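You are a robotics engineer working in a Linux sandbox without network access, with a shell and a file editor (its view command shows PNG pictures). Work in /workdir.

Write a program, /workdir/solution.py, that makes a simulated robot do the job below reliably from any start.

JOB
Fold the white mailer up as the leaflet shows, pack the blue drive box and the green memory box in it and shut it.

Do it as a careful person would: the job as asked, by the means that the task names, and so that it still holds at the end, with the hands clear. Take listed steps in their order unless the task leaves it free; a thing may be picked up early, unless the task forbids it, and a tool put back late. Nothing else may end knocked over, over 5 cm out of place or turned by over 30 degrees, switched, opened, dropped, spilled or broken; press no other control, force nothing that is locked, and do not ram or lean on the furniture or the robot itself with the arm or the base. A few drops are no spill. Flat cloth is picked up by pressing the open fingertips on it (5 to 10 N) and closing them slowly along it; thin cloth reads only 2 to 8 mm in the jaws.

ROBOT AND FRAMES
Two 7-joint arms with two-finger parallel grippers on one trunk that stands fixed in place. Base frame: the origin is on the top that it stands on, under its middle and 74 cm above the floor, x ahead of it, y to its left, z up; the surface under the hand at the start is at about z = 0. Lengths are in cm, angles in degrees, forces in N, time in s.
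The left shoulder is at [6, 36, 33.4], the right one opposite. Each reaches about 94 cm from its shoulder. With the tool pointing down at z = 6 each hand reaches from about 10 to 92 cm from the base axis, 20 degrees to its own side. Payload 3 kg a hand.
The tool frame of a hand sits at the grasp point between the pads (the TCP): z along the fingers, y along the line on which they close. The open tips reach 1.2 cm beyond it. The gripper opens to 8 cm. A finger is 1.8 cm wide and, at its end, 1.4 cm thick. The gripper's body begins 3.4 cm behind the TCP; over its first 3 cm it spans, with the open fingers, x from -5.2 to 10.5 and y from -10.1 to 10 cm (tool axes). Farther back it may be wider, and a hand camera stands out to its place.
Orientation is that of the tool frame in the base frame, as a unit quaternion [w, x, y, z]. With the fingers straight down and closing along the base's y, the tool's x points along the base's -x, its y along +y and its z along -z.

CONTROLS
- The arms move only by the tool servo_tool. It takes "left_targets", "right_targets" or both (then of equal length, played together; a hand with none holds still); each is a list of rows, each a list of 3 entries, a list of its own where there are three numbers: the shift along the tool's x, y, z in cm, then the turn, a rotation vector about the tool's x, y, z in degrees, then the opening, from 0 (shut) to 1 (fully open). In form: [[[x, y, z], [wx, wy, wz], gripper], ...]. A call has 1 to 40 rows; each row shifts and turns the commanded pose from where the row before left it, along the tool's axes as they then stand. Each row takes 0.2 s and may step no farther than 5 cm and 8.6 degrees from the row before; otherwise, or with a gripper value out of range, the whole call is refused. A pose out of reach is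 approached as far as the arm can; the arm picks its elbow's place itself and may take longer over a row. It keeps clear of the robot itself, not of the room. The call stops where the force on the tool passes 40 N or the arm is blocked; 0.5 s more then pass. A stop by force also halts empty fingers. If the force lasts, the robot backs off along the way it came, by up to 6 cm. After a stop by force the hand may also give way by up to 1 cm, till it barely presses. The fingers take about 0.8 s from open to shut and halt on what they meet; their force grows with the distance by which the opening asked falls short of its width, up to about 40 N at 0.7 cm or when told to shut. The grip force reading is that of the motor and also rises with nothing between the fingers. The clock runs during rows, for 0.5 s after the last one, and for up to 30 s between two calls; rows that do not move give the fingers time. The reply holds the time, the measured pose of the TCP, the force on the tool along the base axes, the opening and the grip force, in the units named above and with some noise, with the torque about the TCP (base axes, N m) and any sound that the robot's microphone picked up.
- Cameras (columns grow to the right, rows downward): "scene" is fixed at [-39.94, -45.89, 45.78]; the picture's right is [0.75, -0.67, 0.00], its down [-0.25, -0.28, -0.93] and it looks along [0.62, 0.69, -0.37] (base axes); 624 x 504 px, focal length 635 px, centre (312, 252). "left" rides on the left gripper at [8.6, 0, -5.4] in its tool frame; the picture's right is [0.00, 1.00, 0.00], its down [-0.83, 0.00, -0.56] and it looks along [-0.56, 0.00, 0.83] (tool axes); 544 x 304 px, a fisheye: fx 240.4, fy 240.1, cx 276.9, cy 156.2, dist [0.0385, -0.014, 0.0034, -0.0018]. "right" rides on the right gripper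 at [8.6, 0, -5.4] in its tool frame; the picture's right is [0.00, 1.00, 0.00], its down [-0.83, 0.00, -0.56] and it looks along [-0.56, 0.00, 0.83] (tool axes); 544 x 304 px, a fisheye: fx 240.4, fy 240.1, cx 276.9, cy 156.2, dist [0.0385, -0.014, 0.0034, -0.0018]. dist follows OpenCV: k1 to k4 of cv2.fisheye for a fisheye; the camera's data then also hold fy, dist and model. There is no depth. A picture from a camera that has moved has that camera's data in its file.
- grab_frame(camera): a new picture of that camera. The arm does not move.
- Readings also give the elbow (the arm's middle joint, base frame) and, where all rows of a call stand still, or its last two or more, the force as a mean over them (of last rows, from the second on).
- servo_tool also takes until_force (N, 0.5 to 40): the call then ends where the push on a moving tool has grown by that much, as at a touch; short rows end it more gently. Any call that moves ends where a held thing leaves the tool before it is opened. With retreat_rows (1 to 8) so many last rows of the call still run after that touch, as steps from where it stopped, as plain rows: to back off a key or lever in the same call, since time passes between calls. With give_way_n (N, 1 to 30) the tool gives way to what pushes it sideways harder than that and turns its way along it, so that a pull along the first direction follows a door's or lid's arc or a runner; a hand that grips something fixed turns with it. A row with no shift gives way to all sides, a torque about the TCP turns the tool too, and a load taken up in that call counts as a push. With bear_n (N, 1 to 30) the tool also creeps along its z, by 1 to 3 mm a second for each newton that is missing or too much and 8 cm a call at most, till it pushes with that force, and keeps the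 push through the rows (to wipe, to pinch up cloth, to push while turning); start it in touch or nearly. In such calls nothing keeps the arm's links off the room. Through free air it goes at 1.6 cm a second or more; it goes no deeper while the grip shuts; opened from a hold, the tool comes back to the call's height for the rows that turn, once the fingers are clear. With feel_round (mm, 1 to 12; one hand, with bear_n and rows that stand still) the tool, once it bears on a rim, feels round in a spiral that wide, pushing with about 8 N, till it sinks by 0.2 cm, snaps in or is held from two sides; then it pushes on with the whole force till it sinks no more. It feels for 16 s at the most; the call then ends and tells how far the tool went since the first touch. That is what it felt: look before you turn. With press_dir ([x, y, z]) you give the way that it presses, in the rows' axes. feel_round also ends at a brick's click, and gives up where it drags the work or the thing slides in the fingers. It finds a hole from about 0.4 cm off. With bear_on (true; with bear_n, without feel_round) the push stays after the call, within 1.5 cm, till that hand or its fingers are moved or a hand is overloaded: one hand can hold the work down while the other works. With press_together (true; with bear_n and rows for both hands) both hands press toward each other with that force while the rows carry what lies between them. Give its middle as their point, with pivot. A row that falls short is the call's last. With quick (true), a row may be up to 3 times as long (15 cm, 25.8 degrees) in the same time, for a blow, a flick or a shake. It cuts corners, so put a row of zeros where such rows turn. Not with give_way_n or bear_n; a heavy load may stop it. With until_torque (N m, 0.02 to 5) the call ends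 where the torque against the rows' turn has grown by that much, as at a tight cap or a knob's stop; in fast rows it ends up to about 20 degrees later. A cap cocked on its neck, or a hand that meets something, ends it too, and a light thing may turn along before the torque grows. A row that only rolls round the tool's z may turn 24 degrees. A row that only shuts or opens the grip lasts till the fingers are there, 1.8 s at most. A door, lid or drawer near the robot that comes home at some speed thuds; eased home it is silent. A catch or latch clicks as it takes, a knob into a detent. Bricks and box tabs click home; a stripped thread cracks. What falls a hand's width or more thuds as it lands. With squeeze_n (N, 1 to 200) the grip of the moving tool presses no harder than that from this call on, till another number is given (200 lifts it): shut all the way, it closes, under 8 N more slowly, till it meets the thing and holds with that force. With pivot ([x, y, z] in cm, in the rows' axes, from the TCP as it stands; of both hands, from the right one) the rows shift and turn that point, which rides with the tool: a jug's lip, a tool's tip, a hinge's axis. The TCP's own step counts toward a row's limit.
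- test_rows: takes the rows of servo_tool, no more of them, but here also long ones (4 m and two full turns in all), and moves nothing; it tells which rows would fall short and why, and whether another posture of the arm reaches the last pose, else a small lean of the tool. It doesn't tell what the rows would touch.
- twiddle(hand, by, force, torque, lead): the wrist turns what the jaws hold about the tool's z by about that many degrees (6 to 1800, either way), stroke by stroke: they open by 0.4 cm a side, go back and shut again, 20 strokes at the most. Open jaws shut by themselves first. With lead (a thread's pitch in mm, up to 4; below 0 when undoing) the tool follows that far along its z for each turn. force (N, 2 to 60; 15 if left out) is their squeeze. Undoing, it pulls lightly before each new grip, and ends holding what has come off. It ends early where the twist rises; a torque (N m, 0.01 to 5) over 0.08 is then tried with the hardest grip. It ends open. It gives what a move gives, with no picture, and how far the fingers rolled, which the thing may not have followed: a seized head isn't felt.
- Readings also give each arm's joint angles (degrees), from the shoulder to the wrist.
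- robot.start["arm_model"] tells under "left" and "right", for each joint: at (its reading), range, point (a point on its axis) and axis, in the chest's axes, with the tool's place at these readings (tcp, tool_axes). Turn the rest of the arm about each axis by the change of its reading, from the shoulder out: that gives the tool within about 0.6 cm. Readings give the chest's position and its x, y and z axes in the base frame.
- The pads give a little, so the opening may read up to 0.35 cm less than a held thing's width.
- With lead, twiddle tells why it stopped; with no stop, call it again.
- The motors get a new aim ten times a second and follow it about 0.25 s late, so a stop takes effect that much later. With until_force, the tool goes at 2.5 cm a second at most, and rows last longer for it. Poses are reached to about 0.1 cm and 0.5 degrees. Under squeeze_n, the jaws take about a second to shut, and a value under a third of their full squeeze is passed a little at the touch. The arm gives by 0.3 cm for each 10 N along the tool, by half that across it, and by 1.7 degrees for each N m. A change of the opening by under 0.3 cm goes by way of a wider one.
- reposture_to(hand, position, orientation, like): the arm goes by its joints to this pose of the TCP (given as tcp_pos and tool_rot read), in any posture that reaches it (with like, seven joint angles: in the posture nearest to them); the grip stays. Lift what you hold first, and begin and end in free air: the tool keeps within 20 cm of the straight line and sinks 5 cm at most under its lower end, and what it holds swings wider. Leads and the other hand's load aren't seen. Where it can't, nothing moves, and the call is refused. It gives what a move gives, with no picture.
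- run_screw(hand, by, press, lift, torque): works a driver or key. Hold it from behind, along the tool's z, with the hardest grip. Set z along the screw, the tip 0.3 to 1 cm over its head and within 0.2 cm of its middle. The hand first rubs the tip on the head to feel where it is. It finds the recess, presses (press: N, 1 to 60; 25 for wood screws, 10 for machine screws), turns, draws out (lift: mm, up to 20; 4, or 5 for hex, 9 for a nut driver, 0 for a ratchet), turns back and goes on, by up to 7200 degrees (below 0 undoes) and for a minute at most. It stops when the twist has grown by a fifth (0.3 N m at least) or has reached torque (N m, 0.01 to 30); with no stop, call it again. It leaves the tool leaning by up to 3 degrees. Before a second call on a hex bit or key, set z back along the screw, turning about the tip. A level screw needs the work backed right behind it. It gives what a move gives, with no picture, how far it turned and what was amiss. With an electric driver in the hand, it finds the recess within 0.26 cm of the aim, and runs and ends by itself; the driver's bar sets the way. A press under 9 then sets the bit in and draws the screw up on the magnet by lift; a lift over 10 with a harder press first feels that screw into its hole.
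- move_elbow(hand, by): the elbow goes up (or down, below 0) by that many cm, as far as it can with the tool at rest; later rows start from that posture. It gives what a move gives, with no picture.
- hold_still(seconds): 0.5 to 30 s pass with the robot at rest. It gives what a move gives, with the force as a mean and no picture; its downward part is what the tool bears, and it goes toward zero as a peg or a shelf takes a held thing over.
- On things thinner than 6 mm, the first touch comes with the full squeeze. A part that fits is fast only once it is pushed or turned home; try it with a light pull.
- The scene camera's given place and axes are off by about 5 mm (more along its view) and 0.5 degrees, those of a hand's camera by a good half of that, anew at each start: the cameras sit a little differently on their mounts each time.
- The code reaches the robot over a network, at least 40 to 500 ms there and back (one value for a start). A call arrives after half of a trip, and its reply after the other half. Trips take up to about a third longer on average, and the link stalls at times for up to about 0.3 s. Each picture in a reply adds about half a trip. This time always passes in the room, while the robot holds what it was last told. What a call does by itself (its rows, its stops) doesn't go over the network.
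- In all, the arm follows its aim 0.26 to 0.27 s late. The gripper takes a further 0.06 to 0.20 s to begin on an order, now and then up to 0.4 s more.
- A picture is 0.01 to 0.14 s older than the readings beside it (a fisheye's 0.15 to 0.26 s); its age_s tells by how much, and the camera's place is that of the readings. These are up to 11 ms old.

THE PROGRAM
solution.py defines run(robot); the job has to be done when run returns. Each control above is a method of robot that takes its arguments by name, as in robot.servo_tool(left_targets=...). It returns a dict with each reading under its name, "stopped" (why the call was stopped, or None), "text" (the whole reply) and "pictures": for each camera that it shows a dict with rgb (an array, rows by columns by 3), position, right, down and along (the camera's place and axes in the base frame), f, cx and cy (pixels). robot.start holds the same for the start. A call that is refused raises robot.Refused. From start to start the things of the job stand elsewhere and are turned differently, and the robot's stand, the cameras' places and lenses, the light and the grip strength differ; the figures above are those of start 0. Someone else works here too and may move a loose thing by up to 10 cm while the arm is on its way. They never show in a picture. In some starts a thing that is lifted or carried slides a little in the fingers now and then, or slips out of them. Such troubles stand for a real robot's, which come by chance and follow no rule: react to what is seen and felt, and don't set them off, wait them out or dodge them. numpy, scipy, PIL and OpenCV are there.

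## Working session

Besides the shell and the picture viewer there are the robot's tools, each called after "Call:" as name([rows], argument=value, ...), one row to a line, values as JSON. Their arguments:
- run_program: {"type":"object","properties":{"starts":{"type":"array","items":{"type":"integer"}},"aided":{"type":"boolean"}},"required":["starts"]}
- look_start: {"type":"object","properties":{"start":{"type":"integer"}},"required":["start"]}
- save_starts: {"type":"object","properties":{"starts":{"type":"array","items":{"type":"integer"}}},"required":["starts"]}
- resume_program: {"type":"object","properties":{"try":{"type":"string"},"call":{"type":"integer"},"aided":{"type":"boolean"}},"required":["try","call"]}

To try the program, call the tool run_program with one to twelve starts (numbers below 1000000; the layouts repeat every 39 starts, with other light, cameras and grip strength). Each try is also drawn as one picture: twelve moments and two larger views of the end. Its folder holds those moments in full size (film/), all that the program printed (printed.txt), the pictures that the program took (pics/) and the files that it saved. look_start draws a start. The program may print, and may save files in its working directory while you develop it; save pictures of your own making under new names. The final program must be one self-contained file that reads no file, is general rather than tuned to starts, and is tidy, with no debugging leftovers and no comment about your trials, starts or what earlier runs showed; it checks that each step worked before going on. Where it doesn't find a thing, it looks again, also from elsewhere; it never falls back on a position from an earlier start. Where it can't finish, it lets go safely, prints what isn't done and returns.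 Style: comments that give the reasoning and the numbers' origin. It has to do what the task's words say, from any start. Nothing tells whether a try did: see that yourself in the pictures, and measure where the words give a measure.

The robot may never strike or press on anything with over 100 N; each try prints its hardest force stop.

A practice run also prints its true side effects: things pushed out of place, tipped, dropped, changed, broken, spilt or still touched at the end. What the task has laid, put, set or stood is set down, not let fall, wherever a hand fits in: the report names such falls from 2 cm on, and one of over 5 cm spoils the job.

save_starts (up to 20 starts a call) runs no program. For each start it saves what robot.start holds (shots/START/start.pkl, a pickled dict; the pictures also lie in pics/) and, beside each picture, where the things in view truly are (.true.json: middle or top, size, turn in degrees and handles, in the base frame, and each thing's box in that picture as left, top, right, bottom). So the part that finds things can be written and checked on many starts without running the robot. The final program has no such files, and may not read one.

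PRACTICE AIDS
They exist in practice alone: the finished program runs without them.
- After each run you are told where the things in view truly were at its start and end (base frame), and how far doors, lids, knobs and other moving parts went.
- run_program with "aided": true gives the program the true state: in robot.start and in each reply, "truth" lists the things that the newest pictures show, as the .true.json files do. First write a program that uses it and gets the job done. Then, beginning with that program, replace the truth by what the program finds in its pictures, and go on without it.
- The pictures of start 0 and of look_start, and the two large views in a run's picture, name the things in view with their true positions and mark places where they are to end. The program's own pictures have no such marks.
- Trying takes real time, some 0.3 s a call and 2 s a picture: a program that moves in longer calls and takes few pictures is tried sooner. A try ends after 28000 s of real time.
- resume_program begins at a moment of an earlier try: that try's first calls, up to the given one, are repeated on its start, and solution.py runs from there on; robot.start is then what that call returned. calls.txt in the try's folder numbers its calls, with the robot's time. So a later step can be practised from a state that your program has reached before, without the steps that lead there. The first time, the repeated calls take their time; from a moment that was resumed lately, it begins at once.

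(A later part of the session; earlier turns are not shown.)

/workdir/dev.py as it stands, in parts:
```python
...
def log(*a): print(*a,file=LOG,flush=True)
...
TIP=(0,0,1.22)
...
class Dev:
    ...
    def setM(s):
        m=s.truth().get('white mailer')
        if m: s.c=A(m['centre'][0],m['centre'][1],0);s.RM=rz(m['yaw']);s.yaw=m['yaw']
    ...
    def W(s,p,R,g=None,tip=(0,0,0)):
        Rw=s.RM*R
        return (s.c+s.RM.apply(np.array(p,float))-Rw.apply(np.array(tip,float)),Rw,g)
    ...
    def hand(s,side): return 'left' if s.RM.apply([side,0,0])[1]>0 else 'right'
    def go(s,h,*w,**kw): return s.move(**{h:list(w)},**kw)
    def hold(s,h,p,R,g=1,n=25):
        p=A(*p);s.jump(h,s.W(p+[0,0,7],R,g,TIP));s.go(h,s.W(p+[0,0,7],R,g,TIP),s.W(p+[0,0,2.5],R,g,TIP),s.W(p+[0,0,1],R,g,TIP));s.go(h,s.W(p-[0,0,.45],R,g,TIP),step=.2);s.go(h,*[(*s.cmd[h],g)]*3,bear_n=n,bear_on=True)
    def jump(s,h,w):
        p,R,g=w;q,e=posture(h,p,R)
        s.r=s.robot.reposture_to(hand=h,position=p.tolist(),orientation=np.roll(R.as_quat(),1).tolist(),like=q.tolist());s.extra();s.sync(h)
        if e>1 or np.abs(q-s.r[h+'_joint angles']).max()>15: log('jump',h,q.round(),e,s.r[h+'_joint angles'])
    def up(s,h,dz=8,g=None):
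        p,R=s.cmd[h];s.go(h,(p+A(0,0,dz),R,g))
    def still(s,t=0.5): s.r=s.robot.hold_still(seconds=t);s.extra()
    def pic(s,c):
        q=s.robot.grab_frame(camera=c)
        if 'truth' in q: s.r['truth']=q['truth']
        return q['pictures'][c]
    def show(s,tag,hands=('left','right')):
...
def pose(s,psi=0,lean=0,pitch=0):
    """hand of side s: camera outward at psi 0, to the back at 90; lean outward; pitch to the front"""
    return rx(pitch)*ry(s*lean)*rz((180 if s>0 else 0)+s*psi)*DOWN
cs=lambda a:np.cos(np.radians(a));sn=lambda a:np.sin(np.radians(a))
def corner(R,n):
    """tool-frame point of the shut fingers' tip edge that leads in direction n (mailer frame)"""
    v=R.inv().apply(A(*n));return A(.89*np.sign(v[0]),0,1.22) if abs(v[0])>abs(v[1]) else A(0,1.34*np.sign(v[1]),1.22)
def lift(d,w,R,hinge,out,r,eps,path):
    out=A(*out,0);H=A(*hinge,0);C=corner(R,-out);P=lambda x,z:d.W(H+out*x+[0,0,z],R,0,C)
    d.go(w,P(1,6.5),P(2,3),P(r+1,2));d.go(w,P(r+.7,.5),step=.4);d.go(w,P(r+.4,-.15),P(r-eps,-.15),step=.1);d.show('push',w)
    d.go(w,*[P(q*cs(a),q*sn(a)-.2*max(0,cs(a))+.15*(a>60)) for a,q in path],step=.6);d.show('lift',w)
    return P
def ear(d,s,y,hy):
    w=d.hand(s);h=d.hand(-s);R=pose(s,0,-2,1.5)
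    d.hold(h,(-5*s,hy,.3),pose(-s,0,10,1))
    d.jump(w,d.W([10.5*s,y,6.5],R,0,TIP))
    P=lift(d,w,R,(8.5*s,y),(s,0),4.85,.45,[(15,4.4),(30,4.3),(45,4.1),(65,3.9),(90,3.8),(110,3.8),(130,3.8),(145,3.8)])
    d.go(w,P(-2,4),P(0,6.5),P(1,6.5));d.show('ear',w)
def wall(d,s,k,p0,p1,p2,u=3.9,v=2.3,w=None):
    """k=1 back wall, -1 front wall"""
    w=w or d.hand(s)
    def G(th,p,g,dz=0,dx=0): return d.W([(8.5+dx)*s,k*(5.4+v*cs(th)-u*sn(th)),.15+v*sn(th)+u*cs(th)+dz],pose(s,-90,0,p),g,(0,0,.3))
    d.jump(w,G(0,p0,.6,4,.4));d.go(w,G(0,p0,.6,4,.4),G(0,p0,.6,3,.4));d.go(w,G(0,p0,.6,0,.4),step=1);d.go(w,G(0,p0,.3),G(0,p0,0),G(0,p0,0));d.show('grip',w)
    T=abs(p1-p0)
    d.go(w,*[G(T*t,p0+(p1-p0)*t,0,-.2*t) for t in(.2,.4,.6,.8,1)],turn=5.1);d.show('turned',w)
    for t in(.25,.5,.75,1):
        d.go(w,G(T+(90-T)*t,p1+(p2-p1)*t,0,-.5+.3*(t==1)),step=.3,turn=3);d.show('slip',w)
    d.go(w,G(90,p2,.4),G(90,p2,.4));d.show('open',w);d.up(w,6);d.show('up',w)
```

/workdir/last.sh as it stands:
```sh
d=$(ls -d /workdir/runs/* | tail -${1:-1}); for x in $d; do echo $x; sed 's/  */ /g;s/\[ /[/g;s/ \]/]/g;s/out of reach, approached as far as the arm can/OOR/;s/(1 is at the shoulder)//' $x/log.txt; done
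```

```bash
cd /workdir; sh last.sh
```

```text
/workdir/runs/044_start10
0 back 120 l:[7.5 7.9 4.8] F[0.2 -0.2 -0.3] w0.03 |M[0. 0. 0.2] 0 0 rbe=120
1 back 100 l:[8.7 7.9 5.3] F[0.5 -0.1 -0.4] w0.03 |M[0. 0. 0.2] 0 0 rbe=100
2 back 85 l:[9.7 7.9 5.1] F[0.2 -0.2 -0.2] w0.03 |M[0. 0. 0.2] 0 0 rbe=88
3 back 70 l:[10.7 7.9 4.9] F[0.8 0.6 0.2] w0.03 |M[0. 0. 0.2] 0 0 rbe=76
4 max l:[6.2 7.8 3.7] F[0.3 -0.4 0.5] w0.03 |M[0. 0. 0.2] 0 0 rbe=146
6 back 120 l:[7.5 7.8 4.6] F[0.9 -0.1 0.8] w0.03 |M[0. 0. 0.2] 0 0 rbe=122
7 back 100 l:[8.7 8. 5.2] F[0.3 0.7 -0.7] w0.03 |M[0. 0. 0.2] 0 0 rbe=102
8 back 85 l:[9.7 7.9 5.1] F[0.3 -0. -0.1] w0.03 |M[0. 0. 0.2] 0 0 rbe=88
9 back 70 l:[10.6 7.9 5.] F[-0. -0.7 -0.6] w0.03 |M[0. 0. 0.2] 0 0 rbe=85
10 10s l:[10.6 8. 5.] F[1.3 -0.4 -0.2] w0.03 |M[0. 0. 0.2] 0 0 rbe=85
11 max l:[6.4 7.7 3.5] F[0.1 -1.6 -0.3] w0.03 |M[0. 0. 0.2] 0 0 rbe=148
12 snap l:[9.3 7.8 7.9] F[0.1 0.2 0.7] w0.03 |M[0. 0. 0.2] 0 0 rbe=86
```

```bash
cd /workdir; cat > solution.py <<'E'
import sys; sys.path.insert(0,'/workdir')
from dev import *
def run(robot):
    d=Dev(robot);W=d.W;w='left';d.g[w]=0;s=k=1;u=3.9;v=2.3
    def G(th,p,g,dz=0,dx=0): return d.W([(8.5+dx)*s,k*(5.4+v*cs(th)-u*sn(th)),.15+v*sn(th)+u*cs(th)+dz],pose(s,-90,0,p),g,(0,0,.3))
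    d.go(w,G(90,32,0,-.2),step=.2,turn=3);d.show('more',w);d.still(5);d.show('5s',w)
    d.go(w,G(80,22,0),G(70,12,0),G(60,2,0),G(50,-8,0),turn=3.5);d.show('back',w);d.still(1);log(d.r[w+'_wrist_torque'])
    d.go(w,G(50,-8,.4),G(50,-8,.4));d.show('open',w);d.still(5);d.show('5s',w);d.still(20);d.show('20s',w)
E
```

```text
(no output)
```

Call:
resume_program(try="043_start10", call=51, aided=true)

```text
start 10: the program ran to its end; ended at 125 s after 7 calls; force stops 0; side effects: mailer right back ear is still touched; picture: runs/045_start10/film.png
truly, at the start (base frame, cm): white mailer middle [21.1, -2.2, 0.2], turned 90.0 degrees; blue drive box middle [30.6, -29.8, 0.8], turned -65.0 degrees; white mailer inside top [20.7, -2.2, 0.3], turned 90.0 degrees; green memory box middle [29.6, 29.7, 0.8], turned 146.0 degrees
truly, at the end (base frame, cm): white mailer middle [32.8, 0.3, 0.2], turned 91.0 degrees; blue drive box middle [30.6, -29.8, 0.8], turned -65.0 degrees; white mailer inside top [32.4, 0.3, 0.3], turned 91.0 degrees; green memory box middle [29.6, 29.7, 0.8], turned 146.0 degrees; white mailer right back ear middle [26.8, 9.3, 3.7], turned to 73.6 degrees (shut 90.0, open 0.0); white mailer right outer wall middle [32.6, 12.1, 0.2], turned to 0.1 degrees (shut 90.0, open 0.0); white mailer left wall top middle [33.1, -14.8, 0.2], turned to 0.0 degrees (shut 90.0, open 0.0); white mailer right wall top middle [32.5, 15.4, 0.2], turned to 0.0 degrees (shut 90.0, open 0.0); white mailer left outer wall middle [33.1, -11.5, 0.2], turned to 0.1 degrees (shut 90.0, open 0.0); white mailer back wall middle [25.3, 0.1, 2.2], turned to 44.1 degrees (shut 90.0, open 0.0); white mailer left inner wall middle [33.2, -18.0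, 0.2], turned to 0.0 degrees (shut 90.0, open 0.0); white mailer left front ear middle [41.3, -10.4, 0.2], turned to 0.0 degrees (shut 90.0, open 0.0); white mailer right lid wing middle [19.1, 9.9, 7.9], turned to 0.2 degrees (shut 90.0, open 0.0); white mailer right inner wall middle [32.4, 18.6, 0.2], turned to 0.0 degrees (shut 90.0, open 0.0); white mailer right front ear middle [40.8, 11.3, 0.2], turned to 0.4 degrees (shut 90.0, open 0.0); white mailer left back ear middle [25.6, -10.7, 2.1], turned to 0.3 degrees (shut 90.0, open 0.0)
truly, parts that move: white mailer right back ear turns from 90 (shut) to 0 (open) degrees: 146.7 at the start, 73.1 to 146.7 on the way, 73.6 at the end; white mailer left outer wall turns from 90 (shut) to 0 (open) degrees: 0 at the start, 0 to 0.1 on the way, 0.1 at the end; white mailer back wall turns from 90 (shut) to 0 (open) degrees: -0 at the start, -0 to 86.7 on the way, 44.1 at the end; white mailer left back ear turns from 90 (shut) to 0 (open) degrees: 0.4 at the start, 0.3 to 0.4 on the way, 0.3 at the end; white mailer right outer wall turns from 90 (shut) to 0 (open) degrees: 0.1 at the start, 0.1 to 0.2 on the way, 0.1 at the end; white mailer right lid wing turns from 90 (shut) to 0 (open) degrees: 0.3 at the start, 0.2 to 0.3 on the way, 0.2 at the end; white mailer left wall top turns from 90 (shut) to 0 (open) degrees: -0 at the start, -0 to -0 on the way, 0 at the end; white mailer lid turns from 90 (shut) to 0 (open) degrees: 0 at the start, 0 to 0.1 on the way, 0.1 at the end
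```

```bash
cd /workdir; sh last.sh
```

```text
/workdir/runs/045_start10
0 more l:[8.5 1.2 2.3] F[0.1 0.6 4.7] w0.29 |M[-0.1 0. 0.2] -1 0 B=87 rbe=89
1 5s l:[8.5 1.2 2.3] F[0. 0.5 5.2] w0.29 |M[-0.1 0. 0.2] -1 0 B=87 rbe=89
2 back l:[8.4 3.8 4.4] F[0.9 -0.5 3.5] w0.29 |M[0. 0.1 0.2] 0 0 B=47 rbe=90
[-0.03, -0.01, -0.01]
4 open l:[8.4 3.9 4.4] F[0.1 -0.7 -0.1] w3.16 |M[0. 0.1 0.2] 0 0 B=44 rbe=74
5 5s l:[8.4 3.8 4.4] F[-0.4 0.7 -0.1] w3.16 |M[0. 0.1 0.2] 0 0 B=44 rbe=74
6 20s l:[8.4 3.8 4.4] F[-0.3 0.7 -0.2] w3.16 |M[0. 0.1 0.2] 0 0 B=44 rbe=74
```

```bash
cd /workdir; python3 - <<'E'
s=open('dev.py').read()
s=s.replace("g=1,n=25","g=1,n=21").replace("4.85,.45,[(15,4.4),(30,4.3),(45,4.1)","4.85,.33,[(15,4.5),(30,4.45),(45,4.2)").replace("d.go(w,P(-2,4),P(0,6.5),P(1,6.5))","d.still(dwell);d.go(w,P(-2,4),P(0,6.5),P(1,6.5))").replace("def ear(d,s,y,hy):","def ear(d,s,y,hy,dwell=4):")
s=s.replace("G(T+(90-T)*t,p1+(p2-p1)*t,0,-.5+.3*(t==1))","G(T+(93-T)*t,p1+(p2-p1)*t,0,-.35)").replace("for t in(.25,.5,.75,1):","for t in(.5,1):")
s=s.replace("d.go(w,G(90,p2,.4),G(90,p2,.4));","d.still(4);d.go(w,*[G(92-a,p2-k*a,0) for a in(10,20,30,42)],turn=5.1);d.go(w,*[G(50,p2-k*42,.5)]*2);")
open('dev.py','w').write(s)
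E
cat > solution.py <<'E'
import sys; sys.path.insert(0,'/workdir')
from dev import *
def run(robot):
    d=Dev(robot);W=d.W
    d.jump('right',W([-14,-6,8],pose(-1),0,TIP))
    def free(s): h=d.hand(-s);d.up(h,8);d.go(h,W([-14*s,-6,8],pose(-s),0,TIP));d.pic('scene');d.setM()
    for s in(-1,1):
        ear(d,s,7.9,7.9,4 if s<0 else 1);free(s)
    wall(d,1,1,-30,33,33)
    d.pic('scene');d.setM();d.go('left',W([14,-6,8],pose(1),0,TIP))
    for s in(-1,1):
        ear(d,s,-7.9,-4.5,4 if s<0 else 1)
        if s==1:
            w=d.hand(1);d.go(w,W([10,-1,7],pose(1),0,TIP),W([15,-1,7],pose(1),0,TIP))
            P=lift(d,w,pose(1,0,-2,1.5),(8.83,-1),(1,0),12.1,.33,[(a,11.7) for a in(8,16,24,32,40,48,56,64)]);d.still(3)
            d.go(w,P(9,9),P(13,7));d.show('strip',w);d.go(w,P(12,10),W([10,-8,11],pose(1),0,TIP))
        free(s)
    d.go('left',W([18,-10,12],pose(1),0,TIP))
    wall(d,-1,-1,38,-12,0)
    d.pic('scene');d.show('end')
E
```

```text
(no output)
```

Call:
resume_program(try="013_start10", call=15, aided=true)

```text
start 10: the program ran to its end; ended at 207 s after 91 calls; force stops 2, the hardest at 42 N; side effects: none; picture: runs/046_start10/film.png
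truly, at the start (base frame, cm): white mailer middle [21.1, -2.2, 0.2], turned 90.0 degrees; blue drive box middle [30.6, -29.8, 0.8], turned -65.0 degrees; white mailer inside top [20.7, -2.2, 0.3], turned 90.0 degrees; green memory box middle [29.6, 29.7, 0.8], turned 146.0 degrees
truly, at the end (base frame, cm): white mailer middle [32.1, -1.3, 0.2], turned 91.0 degrees; blue drive box middle [30.6, -29.8, 0.8], turned -65.0 degrees; white mailer inside top [31.7, -1.4, 0.3], turned 91.0 degrees; green memory box middle [29.6, 29.7, 0.8], turned 146.0 degrees; white mailer left front ear middle [38.5, -9.9, 3.7], turned to 84.9 degrees (shut 90.0, open 0.0); white mailer left outer wall middle [32.3, -13.1, 0.2], turned to 0.7 degrees (shut 90.0, open 0.0); white mailer front wall middle [39.8, -1.2, 1.8], turned to 35.3 degrees (shut 90.0, open 0.0); white mailer left wall top middle [32.3, -16.4, 0.2], turned to -0.0 degrees (shut 90.0, open 0.0); white mailer right front ear middle [39.6, 9.6, 1.8], turned to 1.1 degrees (shut 90.0, open 0.0); white mailer left back ear middle [25.2, -12.2, 2.5], turned to 16.4 degrees (shut 90.0, open 0.0); white mailer left inner wall middle [32.4, -19.7, 0.3], turned to 0.0 degrees (shut 90.0, open 0.0); white mailer back wall middle [24.4, -1.5, 2.1], turned to 41.0 degrees (shut 90.0, open 0.0); white mailer right inner wall middle [31.8, 17.0, 0.3], turned to 1.1 degrees (shut 90.0, open 0.0); white mailer right wall top middle [31.8, 13.7, 0.2], turned to 1.0 degrees (shut 90.0, open 0.0); white mailer right outer wall middle [31.9, 10.5, 0.2], turned to 0.0 degrees (shut 90.0, open 0.0); white mailer left lid wing middle [18.4, -11.4, 7.5], turned to 0.2 degrees (shut 90.0, open 0.0)
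truly, parts that move: white mailer right outer wall turns from 90 (shut) to 0 (open) degrees: 0 at the start, 0 to 0.6 on the way, 0 at the end; white mailer right wall top turns from 90 (shut) to 0 (open) degrees: 0 at the start, 0 to 1.2 on the way, 1 at the end; white mailer right back ear turns from 90 (shut) to 0 (open) degrees: 0 at the start, 0 to 145.8 on the way, 78.7 at the end; white mailer right inner wall turns from 90 (shut) to 0 (open) degrees: 0 at the start, 0 to 1.3 on the way, 1.1 at the end; white mailer left inner wall turns from 90 (shut) to 0 (open) degrees: -0 at the start, -0 to -0 on the way, 0 at the end; white mailer right front ear turns from 90 (shut) to 0 (open) degrees: 0 at the start, 0 to 1.2 on the way, 1.1 at the end; white mailer back wall turns from 90 (shut) to 0 (open) degrees: 0 at the start, 0 to 88 on the way, 41 at the end; white mailer left wall top turns from 90 (shut) to 0 (open) degrees: -0 at the start, -0 to -0 on the way, -0 at the end
```

```bash
cd /workdir; sh last.sh
```

```text
/workdir/runs/046_start10
jump right [52. -1. -0. 170. -1. 13. -40.] 0.05541294241414363 [34.0, -0.8, 18.2, 170.7, 0.9, 12.3, -40.7]
8 push r:[-14.4 8. 1.3] F[-14.8 -1.1 7.] w0.0 |M[0. 0. 0.2] 0 0 
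 >> stopped in row 10 (right hand): the force on the tool passed its limit at 42 N (the readings are from after the stop); the commanded pose is now the measured one
9 lift r:[-12.3 8.1 4.6] F[1.3 -0.3 -0.2] w0.0 |M[0.9 -0.1 0.2] -1 0 lbe=16
11 ear r:[-10.5 7.9 7.8] F[-0.2 0.4 -0.2] w0.0 |M[0.9 -0.1 0.2] -1 0 lbe=16
21 push l:[14.3 7.8 1.3] F[14.3 1. 13.4] w0.0 |M[0. 0. 0.2] 0 0 lbe=16
22 lift l:[6.3 7.7 3.5] F[1.4 -0.2 0.3] w0.0 |M[-0.2 0. 0.2] 0 0 lbe=16 rbe=146
24 ear l:[10.5 7.9 7.8] F[0.4 1.2 0.5] w0.0 |M[-0.2 0. 0.2] 0 0 lbe=16 rbe=79
30 grip l:[8.5 7.8 4.3] F[-0.7 0.3 0.3] w0.27 |M[0. 0. 0.2] 0 0 rbe=90
31 turned l:[8.6 2.7 4.2] F[0.6 1.7 8.8] w0.27 |M[0.1 -0.2 0.2] 0 0 B=63 rbe=90
32 slip l:[8.6 2. 3.5] F[1.2 4.6 17.2] w0.27 |M[0.1 -0.2 0.2] 0 0 B=74 rbe=90
33 slip l:[8.6 1.3 2.5] F[2.1 5.7 14.5] w0.25 |M[0.1 -0.2 0.2] 0 0 B=87 rbe=90
36 open l:[8.5 4.1 4.7] F[0.9 -0.2 -0.6] w3.96 |M[0.1 -0. 0.2] 0 0 B=44 rbe=79
37 up l:[8.4 3.9 10.8] F[-0.1 -0.5 0.9] w3.96 |M[0.1 -0. 0.2] 0 0 B=44 lbe=16 rbe=79
46 push r:[-14.3 -8.1 1.3] F[-16.1 -1. 8.] w0.0 |M[-0. -0.1 0.2] 0 0 B=44 lbe=16 rbe=79
47 lift r:[-6. -8.1 3.7] F[-1.2 -0.6 0.] w0.0 |M[0.1 -0.2 0.2] 0 0 B=43 lbe=16 lfe=147 rbe=79
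49 ear r:[-10.5 -7.9 7.6] F[-0.3 -0.9 -0.1] w0.0 |M[0.1 -0.2 0.2] 0 0 B=43 lbe=16 lfe=85 rbe=79
 >> stopped in row 13 (left hand): the force on the tool passed its limit at 40 N (the readings are from after the stop); the commanded pose is now the measured one
59 push l:[14.5 -8.1 1.3] F[0.7 -0. -0.3] w0.0 |M[0. 0. 0.2] 0 0 B=43 lbe=16 lfe=85 rbe=79
60 lift l:[6.2 -8. 3.5] F[-0.2 0.1 -0.7] w0.0 |M[-0.2 0. 0.2] 0 0 B=42 lbe=16 lfe=85 rbe=79
62 ear l:[10.3 -7.9 8.] F[1. 0.2 0.8] w0.0 |M[-0.2 0. 0.2] 0 0 B=42 lbe=16 lfe=85 rbe=79
66 push l:[21.6 -1. 1.3] F[5.9 -0.3 4.6] w0.0 |M[-0.7 0. 0.2] 0 0 B=42 lbe=16 lfe=85 rbe=79
67 lift l:[14.8 -1. 11.8] F[0.1 -0.8 -0.9] w0.0 |M[-1. 0. 0.2] 0 0 B=42 lbe=16 lfe=85 rbe=79
69 strip l:[22.6 -0.9 8.] F[-0.3 0.3 -0.4] w0.0 |M[-1. 0. 0.2] 0 0 B=42 lbe=16 lfe=85 rbe=79
77 grip r:[-8.6 -7.8 4.4] F[-0.1 0.2 0.] w0.28 |M[-0.2 -0.1 0.2] 0 0 B=42 lbe=16 lfe=90 rbe=79
78 turned r:[-8.4 -3.8 4.7] F[-2.1 -2.5 8.4] w0.23 |M[0. 0. 0.2] 0 0 B=42 F=48 lbe=16 lfe=90
79 slip r:[-8.3 -2.8 4.5] F[-1.9 -5.5 24.] w0.25 |M[0.2 0.7 0.2] 0 0 B=42 F=52 lbe=16 lfe=90
80 slip r:[-8.3 -1.3 3.] F[-0.4 3.4 23.1] w0.25 |M[0.2 0.7 0.2] 0 0 B=42 F=76 lbe=16 lfe=90
83 open r:[-8.5 -4.1 4.6] F[-0.7 0. -0.1] w3.98 |M[-0.1 0.7 0.2] 0 0 B=41 F=35 lbe=16 lfe=85
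84 up r:[-8.5 -3.9 10.2] F[0.7 0.2 -0.3] w3.98 |M[-0.1 0.7 0.2] 0 0 B=41 F=35 lbe=16 lfe=85
84 end l:[17.9 -10.3 13.5] F[0.2 -0.2 0.7] w0.0 r:[-8.5 -3.9 10.2] F[0.7 0.2 -0.3] w3.98 |M[-0.1 0.7 0.2] 0 0 B=41 F=35 lbe=16 lfe=85
```

```bash
cd /workdir; cat > solution.py <<'E'
import sys; sys.path.insert(0,'/workdir')
from dev import *
def run(robot):
    d=Dev(robot);W=d.W;rg=np.random.default_rng(1);d.extra=lambda:None
    for s in(1,-1):
        w=d.hand(s);d.jump(w,W([17*s,-8,4],pose(s),0,TIP));d.go(w,W([17*s,-8,2],pose(s),0,TIP))
        for name,le,pi,kw in(('pos',-2,1.5,{}),('bear',-2,1.5,dict(bear_n=4)),('pos5',-5,3,{}),('bear5',-5,3,dict(bear_n=4))):
            R=pose(s,0,le,pi);C=corner(R,(-s,0,0));o=[];z0=1.34*sn(pi)
            for i in range(6):
                y=-7.5+rg.uniform(-.2,.2);x=17+rg.uniform(-.5,.5);P=lambda dx,z:W([(x-dx)*s,y,z+z0],R,0,C)
                d.go(w,P(0,1));d.go(w,P(.3,.5),P(.5,-.1),step=.1);f0=d.r[w+'_contact_force'][2]
                ok=d.go(w,P(1.7,-.15),step=.1,**kw);o.append(f'{f0:.0f}/{d.r[w+"_contact_force"][2]:.0f}' if ok else 'STOP')
                d.up(w,1)
            log(w,name,*o)
        d.up(w,2)
E
```

```text
(no output)
```

Call:
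resume_program(try="013_start10", call=15, aided=true)

```text
start 10: the program ran to its end; ended at 423 s after 198 calls; force stops 4, the hardest at 40 N; side effects: none; picture: runs/047_start10/film.png
truly, at the start (base frame, cm): white mailer middle [21.1, -2.2, 0.2], turned 90.0 degrees; blue drive box middle [30.6, -29.8, 0.8], turned -65.0 degrees; white mailer inside top [20.7, -2.2, 0.3], turned 90.0 degrees; green memory box middle [29.6, 29.7, 0.8], turned 146.0 degrees
truly, at the end (base frame, cm): white mailer middle [32.5, -1.1, 0.2], turned 92.0 degrees; blue drive box middle [30.6, -29.8, 0.8], turned -65.0 degrees; white mailer inside top [32.1, -1.1, 0.3], turned 92.0 degrees; green memory box middle [29.6, 29.7, 0.8], turned 146.0 degrees; white mailer right front ear middle [40.3, 10.1, 0.2], turned to 0.0 degrees (shut 90.0, open 0.0); white mailer left front ear middle [41.2, -11.6, 0.2], turned to 0.0 degrees (shut 90.0, open 0.0); white mailer left wall top middle [33.1, -16.2, 0.2], turned to -0.0 degrees (shut 90.0, open 0.0); white mailer right wall top middle [31.9, 14.0, 0.2], turned to 0.0 degrees (shut 90.0, open 0.0); white mailer left inner wall middle [33.2, -19.4, 0.2], turned to -0.0 degrees (shut 90.0, open 0.0); white mailer right inner wall middle [31.8, 17.2, 0.2], turned to 0.0 degrees (shut 90.0, open 0.0); white mailer left outer wall middle [33.0, -12.9, 0.2], turned to 0.0 degrees (shut 90.0, open 0.0); white mailer right outer wall middle [32.0, 10.7, 0.2], turned to 0.0 degrees (shut 90.0, open 0.0); white mailer front wall middle [40.8, -0.8, 0.2], turned to 0.1 degrees (shut 90.0, open 0.0); white mailer left back ear middle [24.7, -12.3, 0.2], turned to 0.1 degrees (shut 90.0, open 0.0);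 white mailer right back ear middle [23.9, 9.4, 0.2], turned to 0.0 degrees (shut 90.0, open 0.0); white mailer back wall middle [24.1, -1.4, 0.2], turned to 0.0 degrees (shut 90.0, open 0.0)
truly, parts that move: white mailer right outer wall turns from 90 (shut) to 0 (open) degrees: 0 at the start, 0 to 0 on the way, 0 at the end; white mailer right wall top turns from 90 (shut) to 0 (open) degrees: 0 at the start, 0 to 0 on the way, 0 at the end; white mailer right back ear turns from 90 (shut) to 0 (open) degrees: 0 at the start, 0 to 0 on the way, 0 at the end; white mailer right inner wall turns from 90 (shut) to 0 (open) degrees: 0 at the start, 0 to 0 on the way, 0 at the end; white mailer left inner wall turns from 90 (shut) to 0 (open) degrees: -0 at the start, -0 to -0 on the way, -0 at the end; white mailer right front ear turns from 90 (shut) to 0 (open) degrees: 0 at the start, 0 to 0 on the way, 0 at the end; white mailer back wall turns from 90 (shut) to 0 (open) degrees: 0 at the start, 0 to 0 on the way, 0 at the end; white mailer left wall top turns from 90 (shut) to 0 (open) degrees: -0 at the start, -0 to -0 on the way, -0 at the end
```

```bash
cd /workdir; sh last.sh
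```

```text
/workdir/runs/047_start10
left pos 5/8 3/4 5/9 1/10 0/6 1/8
left bear 3/4 1/4 5/7 -0/8 -0/4 3/4
left pos5 3/7 2/8 4/13 1/6 3/7 6/12
left bear5 2/5 1/5 2/3 6/4 -1/8 6/4
right pos STOP 1/7 0/8 2/7 1/0 2/8
right bear STOP STOP 2/4 3/3 5/4 STOP
right pos5 2/7 1/3 1/4 7/10 -0/5 3/7
right bear5 2/5 -0/3 2/6 3/3 3/5 9/7
```

```bash
cd /workdir && ls && cat dev.py
```

```text
__pycache__
arms.py
cam.py
dev.py
last.sh
lay.py
model.py
mont.py
pics
plan.py
runs
shots
solution.py
start0
view.py
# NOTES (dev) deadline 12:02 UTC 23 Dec
## Geometry, mailer frame M (x right, y toward lid; yaw = truth yaw), cm, card 0.3 thick, hinges at z=.15
base 17.6x10.8; front hinge y=-5.4 to -11.22 (notch r1); back hinge 5.4; lid hinge 11.3; tuck hinge 21.75 to 26.95 (x+-7.15); lid x+-7.7, wings to 12.55 (y15.8..19.1 at tip)
ears hinge x=8.5 to 13.35; outer hinge 8.83, top 14.73, inner 15.4 to 20.9 (+tabs 21.15); slots x=8.08,|y|1.7..3.9
leaflet: 2 front/back up, 3 ears in, 4 sides up, 5 roll over, 6 wings+tuck in, 7 shut
Families: A yaw~-90 (lid away, centre x4-14,|y|8-19, leaflet centre x45-58, 42x19x26.5 leaning back); B yaw~+90 (lid to post, table edge x~41, leaflet behind). Flat blank may lie UNDER post (r5 at origin)/arm bases.
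blue 10.5x4.5x1.6, green 8.8x4.6x1.6
## Hand (tool axes): finger x+-.89 (1.07 at z-3), outer y 1.34 (z>-.5) 1.63(-1) 2.03(-1.5) 2.4(-2.5); body from z-3.4: x+-1.8 y+-10.1; black box x to -5.2 z<-4.4; camera x 9.7(z-5)..10.9(-7); wrist r4.4
joint 7 centred when camera points outward (left: +y, right: -y), +-164
## Behaviour
commanded pose persists across calls; any stop relaxes BOTH hands (cmd lies on row line). stiffness 33N/cm along, ~25-30 N/cm sideways seen. servo_tool gives no pictures. truth lists parts seen in newest pic of each camera, with current values.
friction lift of edge works (push 5-7N on edge, move on arc). crease set = .655*max-7.7deg, no creep; ear force ~1N at 4cm
import numpy as np, time, pickle
from scipy.spatial.transform import Rotation as Rot
np.set_printoptions(precision=2,suppress=True,linewidth=200)
A=lambda *a: np.array(a,float)
def quat(q): return Rot.from_quat([q[1],q[2],q[3],q[0]])
DOWN=quat([0,0,1,0])
def rz(a): return Rot.from_euler('z',a,degrees=True)
def rx(a): return Rot.from_euler('x',a,degrees=True)
def ry(a): return Rot.from_euler('y',a,degrees=True)
SH={'back wall':'B','front wall':'F','left back ear':'lbe','left front ear':'lfe','right back ear':'rbe','right front ear':'rfe','left inner wall':'li','right inner wall':'ri','left outer wall':'lo','right outer wall':'ro','left wall top':'lt','right wall top':'rt','lid':'lid','tuck flap':'tuck','left lid wing':'lw','right lid wing':'rw'}
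LOG=open('log.txt','w')
def log(*a): print(*a,file=LOG,flush=True)
ST=open('states.pkl','wb')
TIP=(0,0,1.22)
from model import fk,AM
from scipy.optimize import least_squares
def posture(h,p,R):
    sg=1 if h=='left' else -1;lim=np.array(AM[h]['range']);lim[4]=[-150,10];lim[2]=[-70,70];fl=p-R.apply([0,0,20.7])
    def res(q):
        t,Q,P,X=fk(h,q)
        return np.r_[(t-p)*5,(Q*R.inv()).as_rotvec(degrees=True)*2,q[2]/40,max(0,q[3]-155)/8,q[4]/120,(8.8-sg*(P[4]-fl)[1])/6,max(0,abs(q[6]+45)-120)/15,min(0,q[5]+10)/10]
    q=A(np.degrees(np.arctan2(36-sg*fl[1],fl[0]-6))-15,18,10,150,-50,15,-45)
    q[6]=min(np.arange(-200,115,10),key=lambda a:(fk(h,np.r_[q[:6],a])[1]*R.inv()).magnitude())
    r=least_squares(res,np.clip(q,lim[:,0]+1,lim[:,1]-1),bounds=lim.T,max_nfev=40,ftol=1e-3)
    return r.x,np.abs(r.fun[:6]).max()
class Dev:
    def __init__(s,robot):
        s.robot=robot;s.r=robot.start
        if 'left_tcp_pos' not in s.r: s.r=robot.hold_still(seconds=0.5)
        s.cmd={};s.g={}
        for h in('left','right'):
            s.sync(h);s.g[h]=min(1,max(0,s.r[h+'_grip_width']/8))
        s.setM()
    def truth(s): return {t['name']:t for t in s.r.get('truth',[])}
    def setM(s):
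        m=s.truth().get('white mailer')
        if m: s.c=A(m['centre'][0],m['centre'][1],0);s.RM=rz(m['yaw']);s.yaw=m['yaw']
    def meas(s,h): return np.array(s.r[h+'_tcp_pos']),quat(s.r[h+'_tool_rot'])
    def sync(s,h): s.cmd[h]=s.meas(h)
    def W(s,p,R,g=None,tip=(0,0,0)):
        Rw=s.RM*R
        return (s.c+s.RM.apply(np.array(p,float))-Rw.apply(np.array(tip,float)),Rw,g)
    def move(s,left=None,right=None,step=4,turn=8,**kw):
        w={h:(v if isinstance(v,list) else [v]) for h,v in(('left',left),('right',right)) if v is not None}
        rows={h:[] for h in w};poses={h:[] for h in w};cur={h:(*s.cmd[h],s.g[h]) for h in w}
        for k in range(max(map(len,w.values()))):
            t={h:w[h][min(k,len(w[h])-1)] for h in w}
            n=int(max(max(1,np.ceil(np.linalg.norm(t[h][0]-cur[h][0])/step),np.ceil(np.degrees((cur[h][1].inv()*t[h][1]).magnitude())/turn)) for h in w))
            for h in w:
                p,R,g=cur[h];g=g if t[h][2] is None else t[h][2]
                d=(R.inv()*t[h][1]).as_rotvec(degrees=True)/n;dp=(t[h][0]-p)/n
                for i in range(n):
                    rows[h].append([R.inv().apply(dp).tolist(),d.tolist(),float(g)]);R=R*Rot.from_rotvec(d,degrees=True);p=p+dp;poses[h].append((p,R))
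                cur[h]=(p,R,g)
        N=len(next(iter(rows.values())))
        for a in range(0,N,40):
            s.r=s.robot.servo_tool(**{h+'_targets':rows[h][a:a+40] for h in w},**kw)
            b=min(N,a+40)-1
            for h in w: s.cmd[h]=poses[h][b];s.g[h]=rows[h][b][2]
            s.extra()
            if 'out of reach' in s.r['text'] and max(np.linalg.norm(s.meas(h)[0]-s.cmd[h][0]) for h in w)>1.5: s.show('FAIL');raise SystemError('reach')
            if s.r['stopped']:
                for h in w: s.sync(h)
                return False
        for h in w:
            if np.linalg.norm(s.r[h+'_contact_force'])<2.2 or 'bear_n' in kw: s.cmd[h]=(s.meas(h)[0]-(np.array(s.r[h+'_contact_force'])/30 if 'bear_n' in kw else 0),s.cmd[h][1])
        return True
    def extra(s):
        pickle.dump({k:v for k,v in s.r.items() if k!='pictures'},ST);ST.flush();s.n=getattr(s,'n',0)+1
        for l in s.r['text'].split('\n'):
            if not l.startswith(('time','left_','right_','chest','left joints allow','right joints allow','stops so far')): print('   >>',l,file=LOG,flush=True)
    def hand(s,side): return 'left' if s.RM.apply([side,0,0])[1]>0 else 'right'
    def go(s,h,*w,**kw): return s.move(**{h:list(w)},**kw)
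    def hold(s,h,p,R,g=1,n=21):
        p=A(*p);s.jump(h,s.W(p+[0,0,7],R,g,TIP));s.go(h,s.W(p+[0,0,7],R,g,TIP),s.W(p+[0,0,2.5],R,g,TIP),s.W(p+[0,0,1],R,g,TIP));s.go(h,s.W(p-[0,0,.45],R,g,TIP),step=.2);s.go(h,*[(*s.cmd[h],g)]*3,bear_n=n,bear_on=True)
    def jump(s,h,w):
        p,R,g=w;q,e=posture(h,p,R)
        s.r=s.robot.reposture_to(hand=h,position=p.tolist(),orientation=np.roll(R.as_quat(),1).tolist(),like=q.tolist());s.extra();s.sync(h)
        if e>1 or np.abs(q-s.r[h+'_joint angles']).max()>15: log('jump',h,q.round(),e,s.r[h+'_joint angles'])
    def up(s,h,dz=8,g=None):
        p,R=s.cmd[h];s.go(h,(p+A(0,0,dz),R,g))
    def still(s,t=0.5): s.r=s.robot.hold_still(seconds=t);s.extra()
    def pic(s,c):
        q=s.robot.grab_frame(camera=c)
        if 'truth' in q: s.r['truth']=q['truth']
        return q['pictures'][c]
    def show(s,tag,hands=('left','right')):
        o=f'{s.n-1} {tag}'
        for h in([hands] if isinstance(hands,str) else hands):
            p,R=s.meas(h);I=s.RM.inv()
            o+=f' {h[0]}:{I.apply(p-s.c).round(1)} F{I.apply(s.r[h+"_contact_force"]).round(1)} w{s.r[h+"_grip_width"]}'
        T=s.truth();m=T.get('white mailer')
        if m: o+=f' |M{s.RM.inv().apply(np.array(m["centre"])-s.c).round(1)} {m["yaw"]-s.yaw:.0f} {m["tilt"]}'
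        o+=' '+' '.join(f'{SH[n[13:]]}={t["now"]:.0f}' for n,t in sorted(T.items()) if 'now' in t and abs(t['now'])>1.6)
        print(o,file=LOG,flush=True)

def pose(s,psi=0,lean=0,pitch=0):
    """hand of side s: camera outward at psi 0, to the back at 90; lean outward; pitch to the front"""
    return rx(pitch)*ry(s*lean)*rz((180 if s>0 else 0)+s*psi)*DOWN
cs=lambda a:np.cos(np.radians(a));sn=lambda a:np.sin(np.radians(a))

def corner(R,n):
    """tool-frame point of the shut fingers' tip edge that leads in direction n (mailer frame)"""
    v=R.inv().apply(A(*n));return A(.89*np.sign(v[0]),0,1.22) if abs(v[0])>abs(v[1]) else A(0,1.34*np.sign(v[1]),1.22)
def lift(d,w,R,hinge,out,r,eps,path):
    out=A(*out,0);H=A(*hinge,0);C=corner(R,-out);P=lambda x,z:d.W(H+out*x+[0,0,z],R,0,C)
    d.go(w,P(1,6.5),P(2,3),P(r+1,2));d.go(w,P(r+.7,.5),step=.4);d.go(w,P(r+.4,-.15),P(r-eps,-.15),step=.1);d.show('push',w)
    d.go(w,*[P(q*cs(a),q*sn(a)-.2*max(0,cs(a))+.15*(a>60)) for a,q in path],step=.6);d.show('lift',w)
    return P
def ear(d,s,y,hy,dwell=4):
    w=d.hand(s);h=d.hand(-s);R=pose(s,0,-2,1.5)
    d.hold(h,(-5*s,hy,.3),pose(-s,0,10,1))
    d.jump(w,d.W([10.5*s,y,6.5],R,0,TIP))
    P=lift(d,w,R,(8.5*s,y),(s,0),4.85,.33,[(15,4.5),(30,4.45),(45,4.2),(65,3.9),(90,3.8),(110,3.8),(130,3.8),(145,3.8)])
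    d.still(dwell);d.go(w,P(-2,4),P(0,6.5),P(1,6.5));d.show('ear',w)
def wall(d,s,k,p0,p1,p2,u=3.9,v=2.3,w=None):
    """k=1 back wall, -1 front wall"""
    w=w or d.hand(s)
    def G(th,p,g,dz=0,dx=0): return d.W([(8.5+dx)*s,k*(5.4+v*cs(th)-u*sn(th)),.15+v*sn(th)+u*cs(th)+dz],pose(s,-90,0,p),g,(0,0,.3))
    d.jump(w,G(0,p0,.6,4,.4));d.go(w,G(0,p0,.6,4,.4),G(0,p0,.6,3,.4));d.go(w,G(0,p0,.6,0,.4),step=1);d.go(w,G(0,p0,.3),G(0,p0,0),G(0,p0,0));d.show('grip',w)
    T=abs(p1-p0)
    d.go(w,*[G(T*t,p0+(p1-p0)*t,0,-.2*t) for t in(.2,.4,.6,.8,1)],turn=5.1);d.show('turned',w)
    for t in(.5,1):
        d.go(w,G(T+(93-T)*t,p1+(p2-p1)*t,0,-.35),step=.3,turn=3);d.show('slip',w)
    d.still(4);d.go(w,*[G(92-a,p2-k*a,0) for a in(10,20,30,42)],turn=5.1);d.go(w,*[G(50,p2-k*42,.5)]*2);d.show('open',w);d.up(w,6);d.show('up',w)
```

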